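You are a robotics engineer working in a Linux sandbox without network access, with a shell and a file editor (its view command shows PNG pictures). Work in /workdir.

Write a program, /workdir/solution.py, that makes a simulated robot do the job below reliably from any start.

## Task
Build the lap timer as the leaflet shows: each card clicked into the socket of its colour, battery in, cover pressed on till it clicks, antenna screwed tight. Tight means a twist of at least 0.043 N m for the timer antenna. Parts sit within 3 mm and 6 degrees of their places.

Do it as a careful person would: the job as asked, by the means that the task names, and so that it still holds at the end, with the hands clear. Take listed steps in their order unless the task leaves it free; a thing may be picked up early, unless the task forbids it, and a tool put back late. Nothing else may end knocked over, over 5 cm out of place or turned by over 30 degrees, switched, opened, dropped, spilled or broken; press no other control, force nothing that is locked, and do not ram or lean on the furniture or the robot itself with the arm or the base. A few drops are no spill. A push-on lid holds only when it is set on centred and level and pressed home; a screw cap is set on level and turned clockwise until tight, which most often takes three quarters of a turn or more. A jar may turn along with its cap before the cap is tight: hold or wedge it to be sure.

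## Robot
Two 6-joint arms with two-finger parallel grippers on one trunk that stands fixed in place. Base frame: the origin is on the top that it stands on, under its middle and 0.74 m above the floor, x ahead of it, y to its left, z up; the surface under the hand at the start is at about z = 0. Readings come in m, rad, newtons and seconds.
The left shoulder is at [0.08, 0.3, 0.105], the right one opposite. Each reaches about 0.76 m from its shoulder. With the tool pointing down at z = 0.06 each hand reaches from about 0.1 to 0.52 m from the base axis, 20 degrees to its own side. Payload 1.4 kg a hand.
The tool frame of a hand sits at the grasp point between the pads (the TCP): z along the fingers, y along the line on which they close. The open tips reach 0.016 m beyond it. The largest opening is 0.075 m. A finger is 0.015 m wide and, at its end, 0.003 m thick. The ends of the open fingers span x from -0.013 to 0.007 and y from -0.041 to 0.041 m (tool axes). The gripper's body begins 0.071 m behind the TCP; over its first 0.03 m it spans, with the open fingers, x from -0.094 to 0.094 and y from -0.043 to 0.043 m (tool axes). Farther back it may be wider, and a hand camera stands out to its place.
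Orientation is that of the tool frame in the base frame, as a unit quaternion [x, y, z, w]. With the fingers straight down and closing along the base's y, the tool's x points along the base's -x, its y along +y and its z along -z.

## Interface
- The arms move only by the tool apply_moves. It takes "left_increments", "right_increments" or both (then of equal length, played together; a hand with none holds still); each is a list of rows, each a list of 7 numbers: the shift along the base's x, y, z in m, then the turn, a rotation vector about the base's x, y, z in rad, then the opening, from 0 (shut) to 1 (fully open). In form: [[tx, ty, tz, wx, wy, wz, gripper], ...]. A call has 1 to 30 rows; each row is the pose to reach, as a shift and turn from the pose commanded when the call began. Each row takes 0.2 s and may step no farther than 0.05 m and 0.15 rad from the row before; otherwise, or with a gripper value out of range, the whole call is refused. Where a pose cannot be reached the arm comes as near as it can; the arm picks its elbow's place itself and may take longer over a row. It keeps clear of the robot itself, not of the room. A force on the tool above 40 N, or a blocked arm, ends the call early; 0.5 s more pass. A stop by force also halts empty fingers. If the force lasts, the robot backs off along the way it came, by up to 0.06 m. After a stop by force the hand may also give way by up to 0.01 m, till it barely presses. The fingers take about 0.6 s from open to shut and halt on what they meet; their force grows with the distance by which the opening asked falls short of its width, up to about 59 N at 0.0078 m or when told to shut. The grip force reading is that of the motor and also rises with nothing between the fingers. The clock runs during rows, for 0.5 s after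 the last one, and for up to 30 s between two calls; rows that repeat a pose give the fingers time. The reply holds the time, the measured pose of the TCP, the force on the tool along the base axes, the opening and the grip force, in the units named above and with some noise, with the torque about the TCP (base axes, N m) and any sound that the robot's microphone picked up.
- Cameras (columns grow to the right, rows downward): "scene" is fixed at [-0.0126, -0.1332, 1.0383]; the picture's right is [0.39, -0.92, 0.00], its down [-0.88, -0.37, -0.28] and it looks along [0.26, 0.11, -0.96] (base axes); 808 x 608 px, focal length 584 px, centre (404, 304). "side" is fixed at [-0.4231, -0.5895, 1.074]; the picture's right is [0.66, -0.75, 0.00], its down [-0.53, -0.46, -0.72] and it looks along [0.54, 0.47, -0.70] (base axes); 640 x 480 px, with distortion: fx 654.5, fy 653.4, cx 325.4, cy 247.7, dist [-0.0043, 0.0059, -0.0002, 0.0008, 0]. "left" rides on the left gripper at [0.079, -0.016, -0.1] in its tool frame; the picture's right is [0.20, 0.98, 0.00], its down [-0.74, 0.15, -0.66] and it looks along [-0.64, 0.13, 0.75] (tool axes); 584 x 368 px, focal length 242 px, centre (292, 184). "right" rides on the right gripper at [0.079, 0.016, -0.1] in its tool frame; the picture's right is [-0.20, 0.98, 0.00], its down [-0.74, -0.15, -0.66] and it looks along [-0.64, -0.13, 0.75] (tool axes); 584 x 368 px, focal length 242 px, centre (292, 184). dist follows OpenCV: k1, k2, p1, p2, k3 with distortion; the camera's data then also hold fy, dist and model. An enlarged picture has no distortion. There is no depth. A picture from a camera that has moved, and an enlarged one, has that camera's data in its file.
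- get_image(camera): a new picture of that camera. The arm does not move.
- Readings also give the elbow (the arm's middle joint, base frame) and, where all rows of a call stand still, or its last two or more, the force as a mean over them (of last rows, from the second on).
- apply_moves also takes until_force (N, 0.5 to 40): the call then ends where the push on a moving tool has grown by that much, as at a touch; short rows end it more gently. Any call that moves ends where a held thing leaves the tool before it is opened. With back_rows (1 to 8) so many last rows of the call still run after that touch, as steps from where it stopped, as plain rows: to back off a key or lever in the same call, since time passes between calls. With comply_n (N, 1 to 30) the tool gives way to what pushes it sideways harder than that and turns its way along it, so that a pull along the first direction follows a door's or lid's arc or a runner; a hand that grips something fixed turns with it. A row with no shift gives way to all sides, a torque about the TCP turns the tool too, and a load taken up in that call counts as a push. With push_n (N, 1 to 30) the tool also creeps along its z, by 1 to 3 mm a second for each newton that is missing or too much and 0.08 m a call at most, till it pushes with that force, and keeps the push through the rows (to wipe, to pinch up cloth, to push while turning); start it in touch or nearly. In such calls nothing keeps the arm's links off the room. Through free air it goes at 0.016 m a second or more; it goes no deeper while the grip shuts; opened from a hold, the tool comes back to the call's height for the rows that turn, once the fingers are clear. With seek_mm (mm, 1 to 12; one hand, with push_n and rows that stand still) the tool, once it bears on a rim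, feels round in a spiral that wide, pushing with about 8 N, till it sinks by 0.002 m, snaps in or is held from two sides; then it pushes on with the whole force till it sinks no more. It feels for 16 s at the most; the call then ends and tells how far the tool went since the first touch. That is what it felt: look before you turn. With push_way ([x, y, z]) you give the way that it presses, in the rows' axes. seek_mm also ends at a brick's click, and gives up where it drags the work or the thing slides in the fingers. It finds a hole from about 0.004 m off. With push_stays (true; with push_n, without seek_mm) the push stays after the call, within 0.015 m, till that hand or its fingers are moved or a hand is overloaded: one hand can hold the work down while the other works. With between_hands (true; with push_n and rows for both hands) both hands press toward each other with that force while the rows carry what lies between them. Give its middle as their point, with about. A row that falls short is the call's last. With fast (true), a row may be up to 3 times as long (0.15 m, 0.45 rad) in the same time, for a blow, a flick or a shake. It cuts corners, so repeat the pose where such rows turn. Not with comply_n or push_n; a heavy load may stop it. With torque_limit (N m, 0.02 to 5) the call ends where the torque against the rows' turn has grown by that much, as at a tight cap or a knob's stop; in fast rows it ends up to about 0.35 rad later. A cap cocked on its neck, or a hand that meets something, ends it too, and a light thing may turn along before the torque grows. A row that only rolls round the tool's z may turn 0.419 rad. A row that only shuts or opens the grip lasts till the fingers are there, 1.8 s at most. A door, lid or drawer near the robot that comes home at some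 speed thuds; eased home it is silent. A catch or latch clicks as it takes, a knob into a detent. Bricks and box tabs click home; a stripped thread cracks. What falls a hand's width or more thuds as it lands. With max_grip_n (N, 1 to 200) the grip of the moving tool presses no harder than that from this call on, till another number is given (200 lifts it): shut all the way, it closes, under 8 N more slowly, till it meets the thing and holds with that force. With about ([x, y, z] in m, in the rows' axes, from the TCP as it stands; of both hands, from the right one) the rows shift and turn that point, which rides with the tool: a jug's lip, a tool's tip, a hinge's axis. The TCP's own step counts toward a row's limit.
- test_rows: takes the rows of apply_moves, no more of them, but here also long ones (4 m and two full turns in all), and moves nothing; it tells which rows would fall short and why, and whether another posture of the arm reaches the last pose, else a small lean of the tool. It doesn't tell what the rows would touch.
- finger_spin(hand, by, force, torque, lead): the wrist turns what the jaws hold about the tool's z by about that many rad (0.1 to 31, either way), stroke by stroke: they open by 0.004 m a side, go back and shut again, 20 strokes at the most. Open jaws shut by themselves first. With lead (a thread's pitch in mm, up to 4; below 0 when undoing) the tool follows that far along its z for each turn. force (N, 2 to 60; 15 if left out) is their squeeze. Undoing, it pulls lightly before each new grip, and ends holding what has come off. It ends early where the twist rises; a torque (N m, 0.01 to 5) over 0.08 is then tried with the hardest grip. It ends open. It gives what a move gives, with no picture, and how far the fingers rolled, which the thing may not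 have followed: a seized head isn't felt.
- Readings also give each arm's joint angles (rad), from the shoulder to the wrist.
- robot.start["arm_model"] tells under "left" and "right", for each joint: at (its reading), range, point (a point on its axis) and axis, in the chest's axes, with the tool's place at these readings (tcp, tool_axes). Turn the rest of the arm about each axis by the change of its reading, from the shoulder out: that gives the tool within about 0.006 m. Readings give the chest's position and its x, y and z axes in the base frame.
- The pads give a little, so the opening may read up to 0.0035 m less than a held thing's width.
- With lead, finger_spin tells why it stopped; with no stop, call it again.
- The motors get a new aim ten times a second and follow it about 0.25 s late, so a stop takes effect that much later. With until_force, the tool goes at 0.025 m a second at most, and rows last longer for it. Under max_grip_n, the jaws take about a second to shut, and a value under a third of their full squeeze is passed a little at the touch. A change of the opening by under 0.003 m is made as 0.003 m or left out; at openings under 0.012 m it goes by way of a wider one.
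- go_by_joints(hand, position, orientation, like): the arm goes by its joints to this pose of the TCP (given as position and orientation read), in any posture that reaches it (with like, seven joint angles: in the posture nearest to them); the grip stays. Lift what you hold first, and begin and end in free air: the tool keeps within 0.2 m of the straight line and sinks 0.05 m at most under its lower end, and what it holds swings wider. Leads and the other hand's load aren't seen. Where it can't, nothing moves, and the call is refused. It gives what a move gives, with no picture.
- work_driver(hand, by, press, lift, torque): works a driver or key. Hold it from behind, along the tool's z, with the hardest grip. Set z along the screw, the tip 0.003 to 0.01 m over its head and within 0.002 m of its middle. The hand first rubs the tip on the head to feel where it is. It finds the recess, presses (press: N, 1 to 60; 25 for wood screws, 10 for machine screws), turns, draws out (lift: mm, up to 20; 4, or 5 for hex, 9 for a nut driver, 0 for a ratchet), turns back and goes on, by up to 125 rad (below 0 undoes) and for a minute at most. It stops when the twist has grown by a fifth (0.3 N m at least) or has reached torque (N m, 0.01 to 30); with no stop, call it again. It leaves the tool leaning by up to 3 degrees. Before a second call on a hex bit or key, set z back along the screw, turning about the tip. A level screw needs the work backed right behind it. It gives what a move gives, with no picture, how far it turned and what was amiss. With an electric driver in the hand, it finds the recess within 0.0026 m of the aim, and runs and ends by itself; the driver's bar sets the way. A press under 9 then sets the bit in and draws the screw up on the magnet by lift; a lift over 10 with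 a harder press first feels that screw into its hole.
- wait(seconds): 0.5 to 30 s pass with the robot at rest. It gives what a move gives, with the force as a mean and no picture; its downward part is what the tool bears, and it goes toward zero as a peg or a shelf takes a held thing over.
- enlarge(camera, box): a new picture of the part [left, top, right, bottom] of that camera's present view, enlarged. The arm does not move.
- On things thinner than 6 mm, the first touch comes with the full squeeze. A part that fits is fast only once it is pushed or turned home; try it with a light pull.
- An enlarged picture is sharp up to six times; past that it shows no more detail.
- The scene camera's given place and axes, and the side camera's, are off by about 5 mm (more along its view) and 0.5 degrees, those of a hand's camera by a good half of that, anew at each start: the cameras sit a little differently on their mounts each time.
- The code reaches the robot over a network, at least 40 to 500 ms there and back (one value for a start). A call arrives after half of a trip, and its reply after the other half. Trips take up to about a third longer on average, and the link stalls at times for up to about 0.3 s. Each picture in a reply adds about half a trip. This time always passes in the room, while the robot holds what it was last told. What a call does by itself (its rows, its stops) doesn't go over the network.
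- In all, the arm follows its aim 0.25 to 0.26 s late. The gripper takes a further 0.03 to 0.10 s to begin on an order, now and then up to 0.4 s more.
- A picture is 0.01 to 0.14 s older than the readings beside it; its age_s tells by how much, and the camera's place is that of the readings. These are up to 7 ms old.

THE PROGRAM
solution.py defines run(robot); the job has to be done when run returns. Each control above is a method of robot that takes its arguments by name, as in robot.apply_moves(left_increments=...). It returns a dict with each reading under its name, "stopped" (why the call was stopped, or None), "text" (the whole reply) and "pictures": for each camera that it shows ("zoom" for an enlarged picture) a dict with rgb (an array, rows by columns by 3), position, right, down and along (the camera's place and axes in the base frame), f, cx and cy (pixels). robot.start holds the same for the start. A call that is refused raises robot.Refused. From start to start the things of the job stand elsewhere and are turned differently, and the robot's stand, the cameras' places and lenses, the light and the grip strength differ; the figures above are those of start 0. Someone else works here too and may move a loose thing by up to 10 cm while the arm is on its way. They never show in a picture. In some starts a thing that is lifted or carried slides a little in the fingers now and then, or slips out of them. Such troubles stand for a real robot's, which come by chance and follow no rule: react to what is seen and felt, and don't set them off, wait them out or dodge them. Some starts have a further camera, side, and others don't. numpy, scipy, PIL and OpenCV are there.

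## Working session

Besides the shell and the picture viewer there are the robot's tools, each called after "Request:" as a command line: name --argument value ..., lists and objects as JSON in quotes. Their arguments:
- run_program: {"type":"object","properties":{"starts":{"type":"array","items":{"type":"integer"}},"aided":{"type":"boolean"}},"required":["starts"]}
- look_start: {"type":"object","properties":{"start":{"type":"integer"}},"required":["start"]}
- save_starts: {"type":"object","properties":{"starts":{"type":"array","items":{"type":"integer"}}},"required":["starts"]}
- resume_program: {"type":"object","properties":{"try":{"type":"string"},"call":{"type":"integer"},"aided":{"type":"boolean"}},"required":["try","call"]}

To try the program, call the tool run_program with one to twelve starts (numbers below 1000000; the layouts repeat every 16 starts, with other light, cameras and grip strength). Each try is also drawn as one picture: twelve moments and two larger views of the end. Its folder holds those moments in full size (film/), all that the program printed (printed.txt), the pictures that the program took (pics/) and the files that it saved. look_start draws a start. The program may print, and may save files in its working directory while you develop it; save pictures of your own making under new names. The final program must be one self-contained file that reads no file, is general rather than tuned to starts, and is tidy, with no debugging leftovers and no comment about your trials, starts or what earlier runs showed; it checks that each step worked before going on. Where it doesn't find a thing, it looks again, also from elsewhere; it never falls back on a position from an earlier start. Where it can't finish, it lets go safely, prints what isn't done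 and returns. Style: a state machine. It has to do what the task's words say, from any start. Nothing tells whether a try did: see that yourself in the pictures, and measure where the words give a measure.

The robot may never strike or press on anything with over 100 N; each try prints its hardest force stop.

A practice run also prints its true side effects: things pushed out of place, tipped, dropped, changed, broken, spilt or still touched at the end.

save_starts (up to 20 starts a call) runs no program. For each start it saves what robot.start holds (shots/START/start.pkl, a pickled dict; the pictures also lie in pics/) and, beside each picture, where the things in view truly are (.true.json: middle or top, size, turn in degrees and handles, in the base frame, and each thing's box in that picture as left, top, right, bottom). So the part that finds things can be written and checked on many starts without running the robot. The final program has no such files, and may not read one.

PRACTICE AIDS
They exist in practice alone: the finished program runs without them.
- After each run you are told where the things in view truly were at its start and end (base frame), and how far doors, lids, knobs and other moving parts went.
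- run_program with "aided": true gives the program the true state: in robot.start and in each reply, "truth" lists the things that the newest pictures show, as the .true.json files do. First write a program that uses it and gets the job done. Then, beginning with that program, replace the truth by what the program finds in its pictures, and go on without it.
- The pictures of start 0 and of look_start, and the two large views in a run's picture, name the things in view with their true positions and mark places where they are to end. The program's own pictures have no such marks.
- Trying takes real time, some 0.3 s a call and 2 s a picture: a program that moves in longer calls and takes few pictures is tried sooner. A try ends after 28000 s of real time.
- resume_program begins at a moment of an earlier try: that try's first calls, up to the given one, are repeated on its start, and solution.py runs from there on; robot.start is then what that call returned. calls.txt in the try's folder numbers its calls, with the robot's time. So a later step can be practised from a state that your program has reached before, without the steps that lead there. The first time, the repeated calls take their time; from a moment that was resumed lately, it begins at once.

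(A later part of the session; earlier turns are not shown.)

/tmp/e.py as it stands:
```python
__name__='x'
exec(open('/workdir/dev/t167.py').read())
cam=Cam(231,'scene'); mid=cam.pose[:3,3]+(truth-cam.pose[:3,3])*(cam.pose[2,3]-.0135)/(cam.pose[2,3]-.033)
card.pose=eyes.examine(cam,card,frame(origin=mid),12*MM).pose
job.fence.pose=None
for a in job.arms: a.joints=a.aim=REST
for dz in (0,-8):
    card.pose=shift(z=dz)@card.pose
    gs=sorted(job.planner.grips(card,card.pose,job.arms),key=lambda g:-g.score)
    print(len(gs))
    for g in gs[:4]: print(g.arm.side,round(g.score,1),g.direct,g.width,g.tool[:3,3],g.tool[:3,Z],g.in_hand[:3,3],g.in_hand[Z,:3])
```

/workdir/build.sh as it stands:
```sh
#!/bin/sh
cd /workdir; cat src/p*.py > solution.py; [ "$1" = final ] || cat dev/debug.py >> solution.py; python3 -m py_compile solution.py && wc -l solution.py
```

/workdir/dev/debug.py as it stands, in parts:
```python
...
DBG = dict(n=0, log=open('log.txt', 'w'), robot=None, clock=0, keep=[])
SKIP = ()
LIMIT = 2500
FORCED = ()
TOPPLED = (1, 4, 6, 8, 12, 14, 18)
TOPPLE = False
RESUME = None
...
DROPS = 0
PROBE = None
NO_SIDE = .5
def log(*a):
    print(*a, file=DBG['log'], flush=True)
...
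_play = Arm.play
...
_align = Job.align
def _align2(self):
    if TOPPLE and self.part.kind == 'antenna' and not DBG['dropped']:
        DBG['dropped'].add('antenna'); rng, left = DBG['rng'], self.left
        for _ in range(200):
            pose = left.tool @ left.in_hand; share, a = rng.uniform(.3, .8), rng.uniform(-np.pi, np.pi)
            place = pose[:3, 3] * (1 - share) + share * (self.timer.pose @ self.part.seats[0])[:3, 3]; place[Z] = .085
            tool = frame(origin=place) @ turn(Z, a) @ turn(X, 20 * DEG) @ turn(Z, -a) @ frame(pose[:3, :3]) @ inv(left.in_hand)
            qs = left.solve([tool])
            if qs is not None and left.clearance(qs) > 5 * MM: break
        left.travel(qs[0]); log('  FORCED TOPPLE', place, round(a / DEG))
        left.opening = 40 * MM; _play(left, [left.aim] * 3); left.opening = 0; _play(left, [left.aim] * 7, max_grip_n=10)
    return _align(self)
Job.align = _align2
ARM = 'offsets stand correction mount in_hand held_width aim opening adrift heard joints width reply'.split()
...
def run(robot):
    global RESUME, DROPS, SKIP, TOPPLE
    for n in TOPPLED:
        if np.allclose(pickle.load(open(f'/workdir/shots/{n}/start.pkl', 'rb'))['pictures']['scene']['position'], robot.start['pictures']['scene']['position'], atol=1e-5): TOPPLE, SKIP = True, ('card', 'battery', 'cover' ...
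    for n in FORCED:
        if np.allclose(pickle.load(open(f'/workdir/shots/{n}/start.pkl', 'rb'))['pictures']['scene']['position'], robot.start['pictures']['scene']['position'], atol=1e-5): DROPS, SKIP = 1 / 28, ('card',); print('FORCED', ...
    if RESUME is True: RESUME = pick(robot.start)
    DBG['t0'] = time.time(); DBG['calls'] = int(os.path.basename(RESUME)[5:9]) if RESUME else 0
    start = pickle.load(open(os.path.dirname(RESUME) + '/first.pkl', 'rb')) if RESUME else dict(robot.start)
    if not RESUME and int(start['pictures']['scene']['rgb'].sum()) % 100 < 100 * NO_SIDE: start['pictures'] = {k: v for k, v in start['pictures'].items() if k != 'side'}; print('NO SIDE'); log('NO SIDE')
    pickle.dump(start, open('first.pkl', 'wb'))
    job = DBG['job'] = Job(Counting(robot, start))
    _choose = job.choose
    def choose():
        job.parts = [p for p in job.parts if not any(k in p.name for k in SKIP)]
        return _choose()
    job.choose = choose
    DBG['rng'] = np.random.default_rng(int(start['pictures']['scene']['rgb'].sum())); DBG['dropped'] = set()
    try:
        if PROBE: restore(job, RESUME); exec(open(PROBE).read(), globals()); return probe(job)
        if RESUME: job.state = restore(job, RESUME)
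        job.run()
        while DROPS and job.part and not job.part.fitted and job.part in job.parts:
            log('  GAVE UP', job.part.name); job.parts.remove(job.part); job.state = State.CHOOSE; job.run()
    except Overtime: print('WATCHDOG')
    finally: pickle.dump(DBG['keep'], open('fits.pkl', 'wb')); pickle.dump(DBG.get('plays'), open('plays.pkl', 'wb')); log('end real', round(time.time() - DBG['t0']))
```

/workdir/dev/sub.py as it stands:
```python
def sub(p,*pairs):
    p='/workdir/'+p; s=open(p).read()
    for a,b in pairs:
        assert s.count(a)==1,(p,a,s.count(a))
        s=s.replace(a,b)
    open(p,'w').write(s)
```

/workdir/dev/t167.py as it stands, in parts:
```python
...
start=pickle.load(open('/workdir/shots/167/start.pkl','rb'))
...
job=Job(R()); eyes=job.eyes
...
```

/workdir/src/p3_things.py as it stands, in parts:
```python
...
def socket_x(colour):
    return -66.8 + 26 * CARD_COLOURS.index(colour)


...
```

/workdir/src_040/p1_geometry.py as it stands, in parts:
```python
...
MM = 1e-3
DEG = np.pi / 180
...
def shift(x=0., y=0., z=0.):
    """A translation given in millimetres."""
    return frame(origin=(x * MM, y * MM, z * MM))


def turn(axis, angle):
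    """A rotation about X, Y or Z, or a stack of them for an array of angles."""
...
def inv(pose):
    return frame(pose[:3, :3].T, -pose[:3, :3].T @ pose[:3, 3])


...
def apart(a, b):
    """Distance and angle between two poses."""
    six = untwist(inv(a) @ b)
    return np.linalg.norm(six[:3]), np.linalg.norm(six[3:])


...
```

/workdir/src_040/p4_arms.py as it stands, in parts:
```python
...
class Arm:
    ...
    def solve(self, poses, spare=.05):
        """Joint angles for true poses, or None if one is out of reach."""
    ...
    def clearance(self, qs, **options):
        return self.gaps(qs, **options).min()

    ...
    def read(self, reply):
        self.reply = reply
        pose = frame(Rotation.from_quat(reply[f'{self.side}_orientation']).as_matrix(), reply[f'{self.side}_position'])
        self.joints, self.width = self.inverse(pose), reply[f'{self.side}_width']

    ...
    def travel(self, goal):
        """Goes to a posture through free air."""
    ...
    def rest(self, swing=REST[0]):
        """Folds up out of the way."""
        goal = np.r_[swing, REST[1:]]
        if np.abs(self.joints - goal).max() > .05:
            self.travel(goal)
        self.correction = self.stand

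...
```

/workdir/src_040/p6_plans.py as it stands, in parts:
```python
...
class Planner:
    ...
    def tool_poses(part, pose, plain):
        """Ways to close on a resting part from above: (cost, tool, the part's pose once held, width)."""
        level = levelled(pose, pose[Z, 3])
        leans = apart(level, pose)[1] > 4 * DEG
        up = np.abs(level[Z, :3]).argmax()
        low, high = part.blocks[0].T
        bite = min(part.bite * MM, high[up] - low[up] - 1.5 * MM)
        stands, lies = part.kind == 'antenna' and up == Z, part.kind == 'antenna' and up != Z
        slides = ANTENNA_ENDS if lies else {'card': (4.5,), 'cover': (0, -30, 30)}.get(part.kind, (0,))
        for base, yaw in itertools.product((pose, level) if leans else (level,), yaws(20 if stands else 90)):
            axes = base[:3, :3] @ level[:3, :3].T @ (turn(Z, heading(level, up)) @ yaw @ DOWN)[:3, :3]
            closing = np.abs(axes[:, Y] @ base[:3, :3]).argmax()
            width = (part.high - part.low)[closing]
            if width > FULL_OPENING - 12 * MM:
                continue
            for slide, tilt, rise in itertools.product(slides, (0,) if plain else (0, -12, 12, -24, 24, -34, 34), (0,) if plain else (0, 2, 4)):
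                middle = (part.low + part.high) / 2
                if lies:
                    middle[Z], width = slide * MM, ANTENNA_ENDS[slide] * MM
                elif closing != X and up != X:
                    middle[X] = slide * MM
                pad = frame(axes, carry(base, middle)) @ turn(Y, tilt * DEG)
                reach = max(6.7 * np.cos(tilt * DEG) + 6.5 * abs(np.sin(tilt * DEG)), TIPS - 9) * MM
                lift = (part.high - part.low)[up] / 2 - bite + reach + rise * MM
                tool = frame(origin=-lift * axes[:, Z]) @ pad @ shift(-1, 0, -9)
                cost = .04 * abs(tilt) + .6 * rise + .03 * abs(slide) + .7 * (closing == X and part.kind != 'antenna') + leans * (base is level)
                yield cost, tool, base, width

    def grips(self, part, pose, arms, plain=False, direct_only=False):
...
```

```bash
cd /workdir; python3 - <<'E'
exec(open('dev/sub.py').read())
sub('src/p6_plans.py',
("""        leans = apart(level, pose)[1] > 4 * DEG
""","""        lean = apart(level, pose)[1] / DEG
        leans = lean > 4
"""),
("""                cost = .04 * abs(tilt) + .6 * rise + .03 * abs(slide) + .7 * (closing == X and part.kind != 'antenna') + leans * (base is level)
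                yield cost, tool, base, width
""","""                cost = .04 * abs(tilt) + .6 * rise + .03 * abs(slide) + .7 * (closing == X and part.kind != 'antenna')
                yield cost + (leans and base is level) * max(1, .1 * lean - 1), tool, base, width
"""))
sub('dev/debug.py',
("TOPPLED = (1, 4, 6, 8, 12, 14, 18)","TOPPLED = ()\nOVERS = (3, 5, 9, 10, 11)\nOVER = False"),
("LIMIT = 2500","LIMIT = 1150"),("SKIP = ()","SKIP = ('battery', 'cover', 'antenna')"),("NO_SIDE = .5","NO_SIDE = 0"),
("""    return _align(self)
""","""    if OVER and self.part.kind == 'card' and self.part.name not in DBG['dropped']:
        DBG['dropped'].add(self.part.name); rng, left = DBG['rng'], self.left
        self.right.rest()
        for _ in range(200):
            a = rng.uniform(-np.pi, np.pi); place = self.timer.pose @ shift(rng.uniform(max(socket_x(self.part.name.split()[0]) - 10, -50), 90), rng.uniform(-10, 10), rng.uniform(50, 75))
            tool = place @ turn(Z, a) @ turn(X, rng.uniform(5, 35) * DEG) @ turn(Z, rng.uniform(-.6, .6) - a) @ turn(Y, 90 * DEG) @ inv(left.in_hand)
            qs = left.solve([tool])
            if qs is not None and left.clearance(qs) > 5 * MM: break
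        left.travel(qs[0]); log('  FORCED DROP', place[:3, 3])
        left.opening = 40 * MM; _play(left, [left.aim] * 3); left.opening = 0; _play(left, [left.aim] * 7, max_grip_n=10)
    return _align(self)
"""),
("""    global RESUME, DROPS, SKIP, TOPPLE
""","""    global RESUME, DROPS, SKIP, TOPPLE, OVER
    for n in OVERS:
        if np.allclose(pickle.load(open(f'/workdir/shots/{n}/start.pkl', 'rb'))['pictures']['scene']['position'], robot.start['pictures']['scene']['position'], atol=1e-5): OVER = True; print('OVER', n)
"""),
("while DROPS and job.part","while (DROPS or OVER) and job.part"))
E
OMP_NUM_THREADS=1 python3 /tmp/e.py; grep -n "SKIP" dev/debug.py; grep -n "\.kind" src/p5_eyes.py; ./build.sh
```

```text
timer (np.float64(0.6151399491094147), 967) [0.2488 0.2891 0.0001]
60
left 4.5 False 0.011 [0.2609 0.228  0.0618] [-0.1638 -0.2042 -0.9651] [0.0084 0.     0.0199] [ 0.829  -0.5592 -0.    ]
left 4.4 False 0.011 [0.262  0.2276 0.061 ] [-0.3287 -0.1593 -0.9309] [ 0.0062 -0.      0.0207] [ 0.9135 -0.4067 -0.    ]
left 3.3 False 0.011 [0.2622 0.2281 0.0632] [-0.1638 -0.2042 -0.9651] [0.0095 0.     0.0216] [ 0.829  -0.5592 -0.    ]
left 3.1 False 0.011 [0.2634 0.2276 0.0625] [-0.3287 -0.1593 -0.9309] [ 0.007  -0.      0.0225] [ 0.9135 -0.4067 -0.    ]
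60
left 4.5 False 0.011 [0.262  0.2276 0.053 ] [-0.3287 -0.1593 -0.9309] [ 0.0062 -0.      0.0207] [ 0.9135 -0.4067 -0.    ]
left 4.5 False 0.011 [0.2609 0.228  0.0538] [-0.1638 -0.2042 -0.9651] [ 0.0084 -0.      0.0199] [ 0.829  -0.5592 -0.    ]
left 3.3 False 0.011 [0.2622 0.2281 0.0552] [-0.1638 -0.2042 -0.9651] [0.0095 0.     0.0216] [ 0.829  -0.5592 -0.    ]
left 3.3 False 0.011 [0.2634 0.2276 0.0545] [-0.3287 -0.1593 -0.9309] [ 0.007  -0.      0.0225] [ 0.9135 -0.4067 -0.    ]
7:SKIP = ('battery', 'cover', 'antenna')
175:    global RESUME, DROPS, SKIP, TOPPLE, OVER
179:        if np.allclose(pickle.load(open(f'/workdir/shots/{n}/start.pkl', 'rb'))['pictures']['scene']['position'], robot.start['pictures']['scene']['position'], atol=1e-5): TOPPLE, SKIP = True, ('card', 'battery', 'cover'); print('TOPPLE', n)
181:        if np.allclose(pickle.load(open(f'/workdir/shots/{n}/start.pkl', 'rb'))['pictures']['scene']['position'], robot.start['pictures']['scene']['position'], atol=1e-5): DROPS, SKIP = 1 / 28, ('card',); print('FORCED', n)
190:        job.parts = [p for p in job.parts if not any(k in p.name for k in SKIP)]
122:            if thing.fallen and thing.kind == 'card':
340:        views = [camera.look(points) for camera in self.fixed if camera.anchored and part.kind in ('cover', 'antenna')]
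2198 solution.py
```

Request:
run_program --starts '[167,3,5,9,10,11]'

```text
start 167: the program ran to its end; ended at 725 s after 401 calls; force stops 0; side effects: none; picture: runs/042_start167/film.png
truly, at the start (base frame, m): timer battery middle [0.114, 0.003, 0.011], turned 45.0 degrees; red receiver card middle [0.271, -0.011, 0.006], turned -53.0 degrees; yellow receiver card middle [0.427, 0.144, 0.006], turned -67.0 degrees; green receiver card middle [0.191, 0.308, 0.008], turned 169.0 degrees; blue receiver card middle [0.398, -0.007, 0.006], turned -65.0 degrees; white controller card middle [0.394, 0.057, 0.006], turned 178.0 degrees; timer cover middle [0.238, 0.095, 0.019], turned -7.0 degrees; timer antenna middle [0.344, 0.393, 0.045], turned -72.0 degrees; card holder middle [0.374, 0.301, 0.007], turned -72.0 degrees; black thumb nut middle [0.275, -0.32, 0.11], turned -90.0 degrees; propeller guard middle [0.275, -0.238, 0.111], turned -90.0 degrees; spinner nut middle [0.275, -0.238, 0.086], turned -90.0 degrees; broken red propeller middle [0.284, -0.232, 0.071], turned -145.0 degrees; black thumb nut middle [0.275, -0.156, 0.11], turned -90.0 degrees; thrust rig leaflet middle [0.574, -0.37, 0.133], turned -90.0 degrees; lap timer leaflet middle [0.572, 0.158, 0.133], turned -93.0 degrees
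truly, at the end (base frame, m): timer battery middle [0.114, 0.003, 0.011], turned 45.0 degrees; red receiver card middle [0.245, 0.358, 0.032], turned -90.0 degrees; yellow receiver card middle [0.245, 0.332, 0.032], turned -90.0 degrees; green receiver card middle [0.245, 0.306, 0.032], turned -90.0 degrees; blue receiver card middle [0.245, 0.28, 0.032], turned -90.0 degrees; white controller card middle [0.245, 0.254, 0.032], turned -90.0 degrees; timer cover middle [0.238, 0.095, 0.019], turned -7.0 degrees; timer antenna middle [0.344, 0.393, 0.045], turned -72.0 degrees; black thumb nut middle [0.275, -0.32, 0.11], turned -90.0 degrees; green test propeller middle [0.222, -0.545, 0.023], turned -90.0 degrees; propeller guard middle [0.275, -0.238, 0.111], turned -90.0 degrees; spinner nut middle [0.275, -0.238, 0.086], turned -90.0 degrees; broken red propeller middle [0.284, -0.232, 0.071], turned -145.0 degrees; scrap tray middle [0.34, -0.56, 0.015], turned -90.0 degrees; card holder middle [0.374, 0.301, 0.007], turned -72.0 degrees; black thumb nut middle [0.275, -0.156, 0.11], turned -90.0 degrees
Trying again, as the yellow card slipped from the left hand.
The lap timer is built.

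start 3: the program ran to its end; ended at 821 s after 391 calls; force stops 0; side effects: t green is still touched; picture: runs/042_start3/film.png
truly, at the start (base frame, m): timer battery middle [0.143, -0.039, 0.011], turned 80.0 degrees; red receiver card middle [0.354, 0.147, 0.006], turned 87.0 degrees; yellow receiver card middle [0.254, 0.461, 0.006], turned 6.0 degrees; green receiver card middle [0.344, 0.224, 0.012], turned 3.0 degrees; blue receiver card middle [0.044, 0.17, 0.006], turned 171.0 degrees; white controller card middle [0.381, 0.486, 0.006], turned 156.0 degrees; timer cover middle [0.322, 0.076, 0.019], turned -6.0 degrees; timer antenna middle [0.372, 0.397, 0.045], turned -89.0 degrees; card holder middle [0.374, 0.301, 0.007], turned -89.0 degrees; black thumb nut middle [0.275, -0.32, 0.11], turned -90.0 degrees; propeller guard middle [0.275, -0.238, 0.111], turned -90.0 degrees; spinner nut middle [0.275, -0.238, 0.086], turned -90.0 degrees; broken red propeller middle [0.284, -0.232, 0.071], turned -145.0 degrees; black thumb nut middle [0.275, -0.156, 0.11], turned -90.0 degrees; thrust rig leaflet middle [0.574, -0.37, 0.133], turned -90.0 degrees; lap timer leaflet middle [0.574, 0.2, 0.133], turned -90.0 degrees
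truly, at the end (base frame, m): timer battery middle [0.143, -0.039, 0.011], turned 80.0 degrees; red receiver card middle [0.245, 0.358, 0.032], turned -91.0 degrees; yellow receiver card middle [0.245, 0.214, 0.022], turned -118.0 degrees; green receiver card middle [0.32, 0.057, 0.078], turned 113.0 degrees; blue receiver card middle [0.044, 0.17, 0.006], turned 171.0 degrees; white controller card middle [0.381, 0.486, 0.006], turned 156.0 degrees; timer cover middle [0.322, 0.076, 0.019], turned -6.0 degrees; timer antenna middle [0.372, 0.397, 0.045], turned -89.0 degrees; black thumb nut middle [0.275, -0.156, 0.11], turned -90.0 degrees; card holder middle [0.374, 0.301, 0.007], turned -89.0 degrees; lap timer leaflet middle [0.574, 0.2, 0.133], turned -90.0 degrees; broken red propeller middle [0.284, -0.232, 0.071], turned -145.0 degrees; spinner nut middle [0.275, -0.238, 0.086], turned -90.0 degrees; propeller guard middle [0.275, -0.238, 0.111], turned -90.0 degrees; black thumb nut middle [0.275, -0.32, 0.11], turned -90.0 degrees
OVER 3
Trying again, as the red card slipped from the left hand.
Trying again, as the left hand missed the red card.
Trying again, as the yellow card slipped from the left hand.
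Trying again, as no hand can get at the yellow card.
Trying again, as no hand can get at the yellow card.
Trying again, as no hand can get at the yellow card.
Trying again, as no hand can get at the yellow card.
Trying again, as no hand can get at the yellow card.
Trying again, as no hand can get at the yellow card.
Trying again, as no hand can get at the yellow card.
Trying again, as no hand can get at the yellow card.
Not fitted: yellow card, green card, blue card, white card.
Trying again, as the green card slipped from the left hand.
WATCHDOG

start 5: the program ran to its end; ended at 792 s after 512 calls; force stops 0; side effects: none; picture: runs/042_start5/film.png
truly, at the start (base frame, m): timer battery middle [0.026, -0.106, 0.011], turned -39.0 degrees; red receiver card middle [0.271, 0.001, 0.006], turned -128.0 degrees; yellow receiver card middle [0.383, 0.092, 0.006], turned 80.0 degrees; green receiver card middle [0.238, 0.303, 0.006], turned -106.0 degrees; blue receiver card middle [0.269, 0.13, 0.008], turned -174.0 degrees; white controller card middle [0.341, -0.033, 0.006], turned 67.0 degrees; timer cover middle [0.214, -0.136, 0.019], turned 129.0 degrees; timer antenna middle [0.296, 0.227, 0.045], turned -84.0 degrees; black thumb nut middle [0.225, -0.306, 0.11], turned -90.0 degrees; propeller guard middle [0.225, -0.388, 0.111], turned -90.0 degrees; broken red propeller middle [0.234, -0.382, 0.071], turned -145.0 degrees; card holder middle [0.306, 0.131, 0.007], turned -84.0 degrees; black thumb nut middle [0.225, -0.47, 0.11], turned -90.0 degrees; thrust rig leaflet middle [0.524, -0.52, 0.133], turned -90.0 degrees; lap timer leaflet middle [0.524, 0.05, 0.133], turned -90.0 degrees; scrap tray middle [0.29, -0.71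, 0.015], turned -90.0 degrees
truly, at the end (base frame, m): timer battery middle [0.026, -0.106, 0.011], turned -39.0 degrees; red receiver card middle [0.195, 0.208, 0.032], turned -90.0 degrees; yellow receiver card middle [0.195, 0.182, 0.032], turned 90.0 degrees; green receiver card middle [0.195, 0.156, 0.032], turned -90.0 degrees; blue receiver card middle [0.195, 0.13, 0.032], turned -90.0 degrees; white controller card middle [0.192, 0.087, 0.028], turned 0.0 degrees; timer cover middle [0.214, -0.136, 0.019], turned 129.0 degrees; timer antenna middle [0.296, 0.227, 0.045], turned -84.0 degrees; black thumb nut middle [0.225, -0.47, 0.11], turned -90.0 degrees; propeller guard middle [0.225, -0.388, 0.111], turned -90.0 degrees; spinner nut middle [0.225, -0.388, 0.086], turned -90.0 degrees; broken red propeller middle [0.234, -0.382, 0.071], turned -145.0 degrees; black thumb nut middle [0.225, -0.306, 0.11], turned -90.0 degrees; green test propeller middle [0.172, -0.695, 0.023], turned -90.0 degrees; propeller peg middle [0.172, -0.695, 0.013], turned -90.0 degrees; thrust rig leaflet middle [0.524, -0.52, 0.133], turned -90.0 degrees
OVER 5
Trying again, as the red card slipped from the left hand.
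Trying again, as the yellow card slipped from the left hand.
Trying again, as the green card slipped from the left hand.
Trying again, as the blue card slipped from the left hand.
Trying again, as the white card slipped from the left hand.
WATCHDOG

start 9: the program ran to its end; ended at 825 s after 343 calls; force stops 0; side effects: none; picture: runs/042_start9/film.png
truly, at the start (base frame, m): timer battery middle [0.309, -0.232, 0.011], turned 170.0 degrees; red receiver card middle [0.374, 0.144, 0.006], turned -20.0 degrees; yellow receiver card middle [0.259, -0.075, 0.006], turned 114.0 degrees; green receiver card middle [0.334, -0.093, 0.006], turned -4.0 degrees; blue receiver card middle [0.315, 0.011, 0.006], turned 159.0 degrees; white controller card middle [0.178, 0.004, 0.01], turned -90.0 degrees; timer cover middle [0.298, -0.158, 0.019], turned 0.0 degrees; timer antenna middle [0.303, 0.261, 0.045], turned -89.0 degrees; black thumb nut middle [0.225, -0.306, 0.11], turned -90.0 degrees; propeller guard middle [0.225, -0.388, 0.111], turned -90.0 degrees; broken red propeller middle [0.234, -0.382, 0.071], turned -145.0 degrees; spinner nut middle [0.225, -0.388, 0.086], turned -90.0 degrees; card holder middle [0.305, 0.165, 0.007], turned -89.0 degrees; thrust rig leaflet middle [0.524, -0.52, 0.133], turned -90.0 degrees; lap timer leaflet middle [0.53, 0.057, 0.133], turned -90.0 degrees; scrap tray middle [0.29, -0.71, 0.015], turned -90.0 degrees
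truly, at the end (base frame, m): timer battery middle [0.309, -0.232, 0.011], turned 170.0 degrees; red receiver card middle [0.195, 0.208, 0.032], turned 90.0 degrees; yellow receiver card middle [0.075, 0.163, 0.006], turned 158.0 degrees; green receiver card middle [0.334, -0.093, 0.006], turned -4.0 degrees; blue receiver card middle [0.268, -0.027, 0.006], turned 144.0 degrees; white controller card middle [0.178, 0.004, 0.01], turned -90.0 degrees; timer cover middle [0.298, -0.158, 0.019], turned 0.0 degrees; timer antenna middle [0.303, 0.261, 0.045], turned -89.0 degrees; black thumb nut middle [0.225, -0.47, 0.11], turned -90.0 degrees; propeller guard middle [0.225, -0.388, 0.111], turned -90.0 degrees; spinner nut middle [0.225, -0.388, 0.086], turned -90.0 degrees; broken red propeller middle [0.234, -0.382, 0.071], turned -145.0 degrees; black thumb nut middle [0.225, -0.306, 0.11], turned -90.0 degrees; card holder middle [0.305, 0.165, 0.007], turned -89.0 degrees; green test propeller middle [0.172, -0.695, 0.023], turned -90.0 degrees; propeller peg middle [0.172, -0.695, 0.013], turned -90.0 degrees
OVER 9
Trying again, as the red card slipped from the left hand.
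Trying again, as the yellow card slipped from the left hand.
Trying again, as the left hand missed the yellow card.
Trying again, as no hand can get at the yellow card.
Trying again, as the left hand missed the yellow card.
Trying again, as no hand can get at the yellow card.
Trying again, as no hand can get at the yellow card.
WATCHDOG

start 10: the program ran to its end; ended at 766 s after 366 calls; force stops 0; side effects: none; picture: runs/042_start10/film.png
truly, at the start (base frame, m): timer battery middle [0.152, -0.071, 0.011], turned 101.0 degrees; red receiver card middle [0.339, 0.298, 0.006], turned 87.0 degrees; yellow receiver card middle [0.24, -0.061, 0.006], turned -49.0 degrees; green receiver card middle [0.183, 0.344, 0.006], turned -102.0 degrees; blue receiver card middle [0.355, -0.041, 0.006], turned -133.0 degrees; white controller card middle [0.275, 0.163, 0.008], turned 172.0 degrees; timer cover middle [0.306, -0.184, 0.019], turned 12.0 degrees; timer antenna middle [0.325, 0.231, 0.045], turned -98.0 degrees; black thumb nut middle [0.225, -0.306, 0.11], turned -90.0 degrees; propeller guard middle [0.225, -0.388, 0.111], turned -90.0 degrees; broken red propeller middle [0.234, -0.382, 0.071], turned -145.0 degrees; spinner nut middle [0.225, -0.388, 0.086], turned -90.0 degrees; card holder middle [0.312, 0.136, 0.007], turned -98.0 degrees; thrust rig leaflet middle [0.524, -0.52, 0.133], turned -90.0 degrees; lap timer leaflet middle [0.532, 0.053, 0.133], turned -91.0 degrees; scrap tray middle [0.29, -0.71, 0.015], turned -90.0 degrees
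truly, at the end (base frame, m): timer battery middle [0.152, -0.071, 0.011], turned 101.0 degrees; red receiver card middle [0.195, 0.208, 0.032], turned 90.0 degrees; yellow receiver card middle [0.195, 0.182, 0.032], turned -90.0 degrees; green receiver card middle [0.199, 0.072, 0.024], turned 20.0 degrees; blue receiver card middle [0.355, -0.041, 0.006], turned -133.0 degrees; white controller card middle [0.276, 0.165, 0.008], turned 172.0 degrees; timer cover middle [0.306, -0.184, 0.019], turned 12.0 degrees; timer antenna middle [0.325, 0.231, 0.045], turned -98.0 degrees; card holder middle [0.312, 0.136, 0.007], turned -98.0 degrees; lap timer leaflet middle [0.532, 0.053, 0.133], turned -91.0 degrees; black thumb nut middle [0.225, -0.306, 0.11], turned -90.0 degrees
OVER 10
Trying again, as the red card slipped from the left hand.
Trying again, as the yellow card slipped from the left hand.
Trying again, as the green card slipped from the left hand.
WATCHDOG

start 11: the program ran to its end; ended at 792 s after 458 calls; force stops 0; side effects: none; picture: runs/042_start11/film.png
truly, at the start (base frame, m): timer battery middle [0.136, -0.029, 0.011], turned -123.0 degrees; red receiver card middle [0.299, 0.337, 0.006], turned 173.0 degrees; yellow receiver card middle [0.391, 0.299, 0.006], turned 81.0 degrees; green receiver card middle [0.323, -0.066, 0.006], turned -90.0 degrees; blue receiver card middle [0.259, 0.275, 0.006], turned -109.0 degrees; white controller card middle [0.393, 0.023, 0.006], turned -3.0 degrees; timer cover middle [0.161, -0.133, 0.019], turned -18.0 degrees; timer antenna middle [0.312, 0.232, 0.045], turned -90.0 degrees; black thumb nut middle [0.225, -0.306, 0.11], turned -90.0 degrees; propeller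 guard middle [0.225, -0.388, 0.111], turned -90.0 degrees; broken red propeller middle [0.234, -0.382, 0.071], turned -145.0 degrees; spinner nut middle [0.225, -0.388, 0.086], turned -90.0 degrees; card holder middle [0.312, 0.136, 0.007], turned -90.0 degrees; black thumb nut middle [0.225, -0.47, 0.11], turned -90.0 degrees; thrust rig leaflet middle [0.524, -0.52, 0.133], turned -90.0 degrees; lap timer leaflet middle [0.524, 0.05, 0.133], turned -90.0 degrees
truly, at the end (base frame, m): timer battery middle [0.136, -0.029, 0.011], turned -123.0 degrees; red receiver card middle [0.195, 0.208, 0.032], turned 89.0 degrees; yellow receiver card middle [0.195, 0.182, 0.032], turned 89.0 degrees; green receiver card middle [0.195, 0.156, 0.032], turned -90.0 degrees; blue receiver card middle [0.192, 0.071, 0.024], turned -67.0 degrees; white controller card middle [0.393, 0.023, 0.006], turned -3.0 degrees; timer cover middle [0.161, -0.133, 0.019], turned -18.0 degrees; timer antenna middle [0.312, 0.232, 0.045], turned -90.0 degrees; black thumb nut middle [0.225, -0.47, 0.11], turned -90.0 degrees; propeller guard middle [0.225, -0.388, 0.111], turned -90.0 degrees; spinner nut middle [0.225, -0.388, 0.086], turned -90.0 degrees; broken red propeller middle [0.234, -0.382, 0.071], turned -145.0 degrees; black thumb nut middle [0.225, -0.306, 0.11], turned -90.0 degrees; green test propeller middle [0.172, -0.695, 0.023], turned -90.0 degrees; propeller peg middle [0.172, -0.695, 0.013], turned -90.0 degrees; thrust rig leaflet middle [0.524, -0.52, 0.133], turned -90.0 degrees
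OVER 11
Trying again, as the red card slipped from the left hand.
Trying again, as the yellow card slipped from the left hand.
Trying again, as the green card slipped from the left hand.
Trying again, as the green card is not seen in the hand.
Trying again, as the green card is not seen in the hand.
Trying again, as the blue card slipped from the left hand.
WATCHDOG
```

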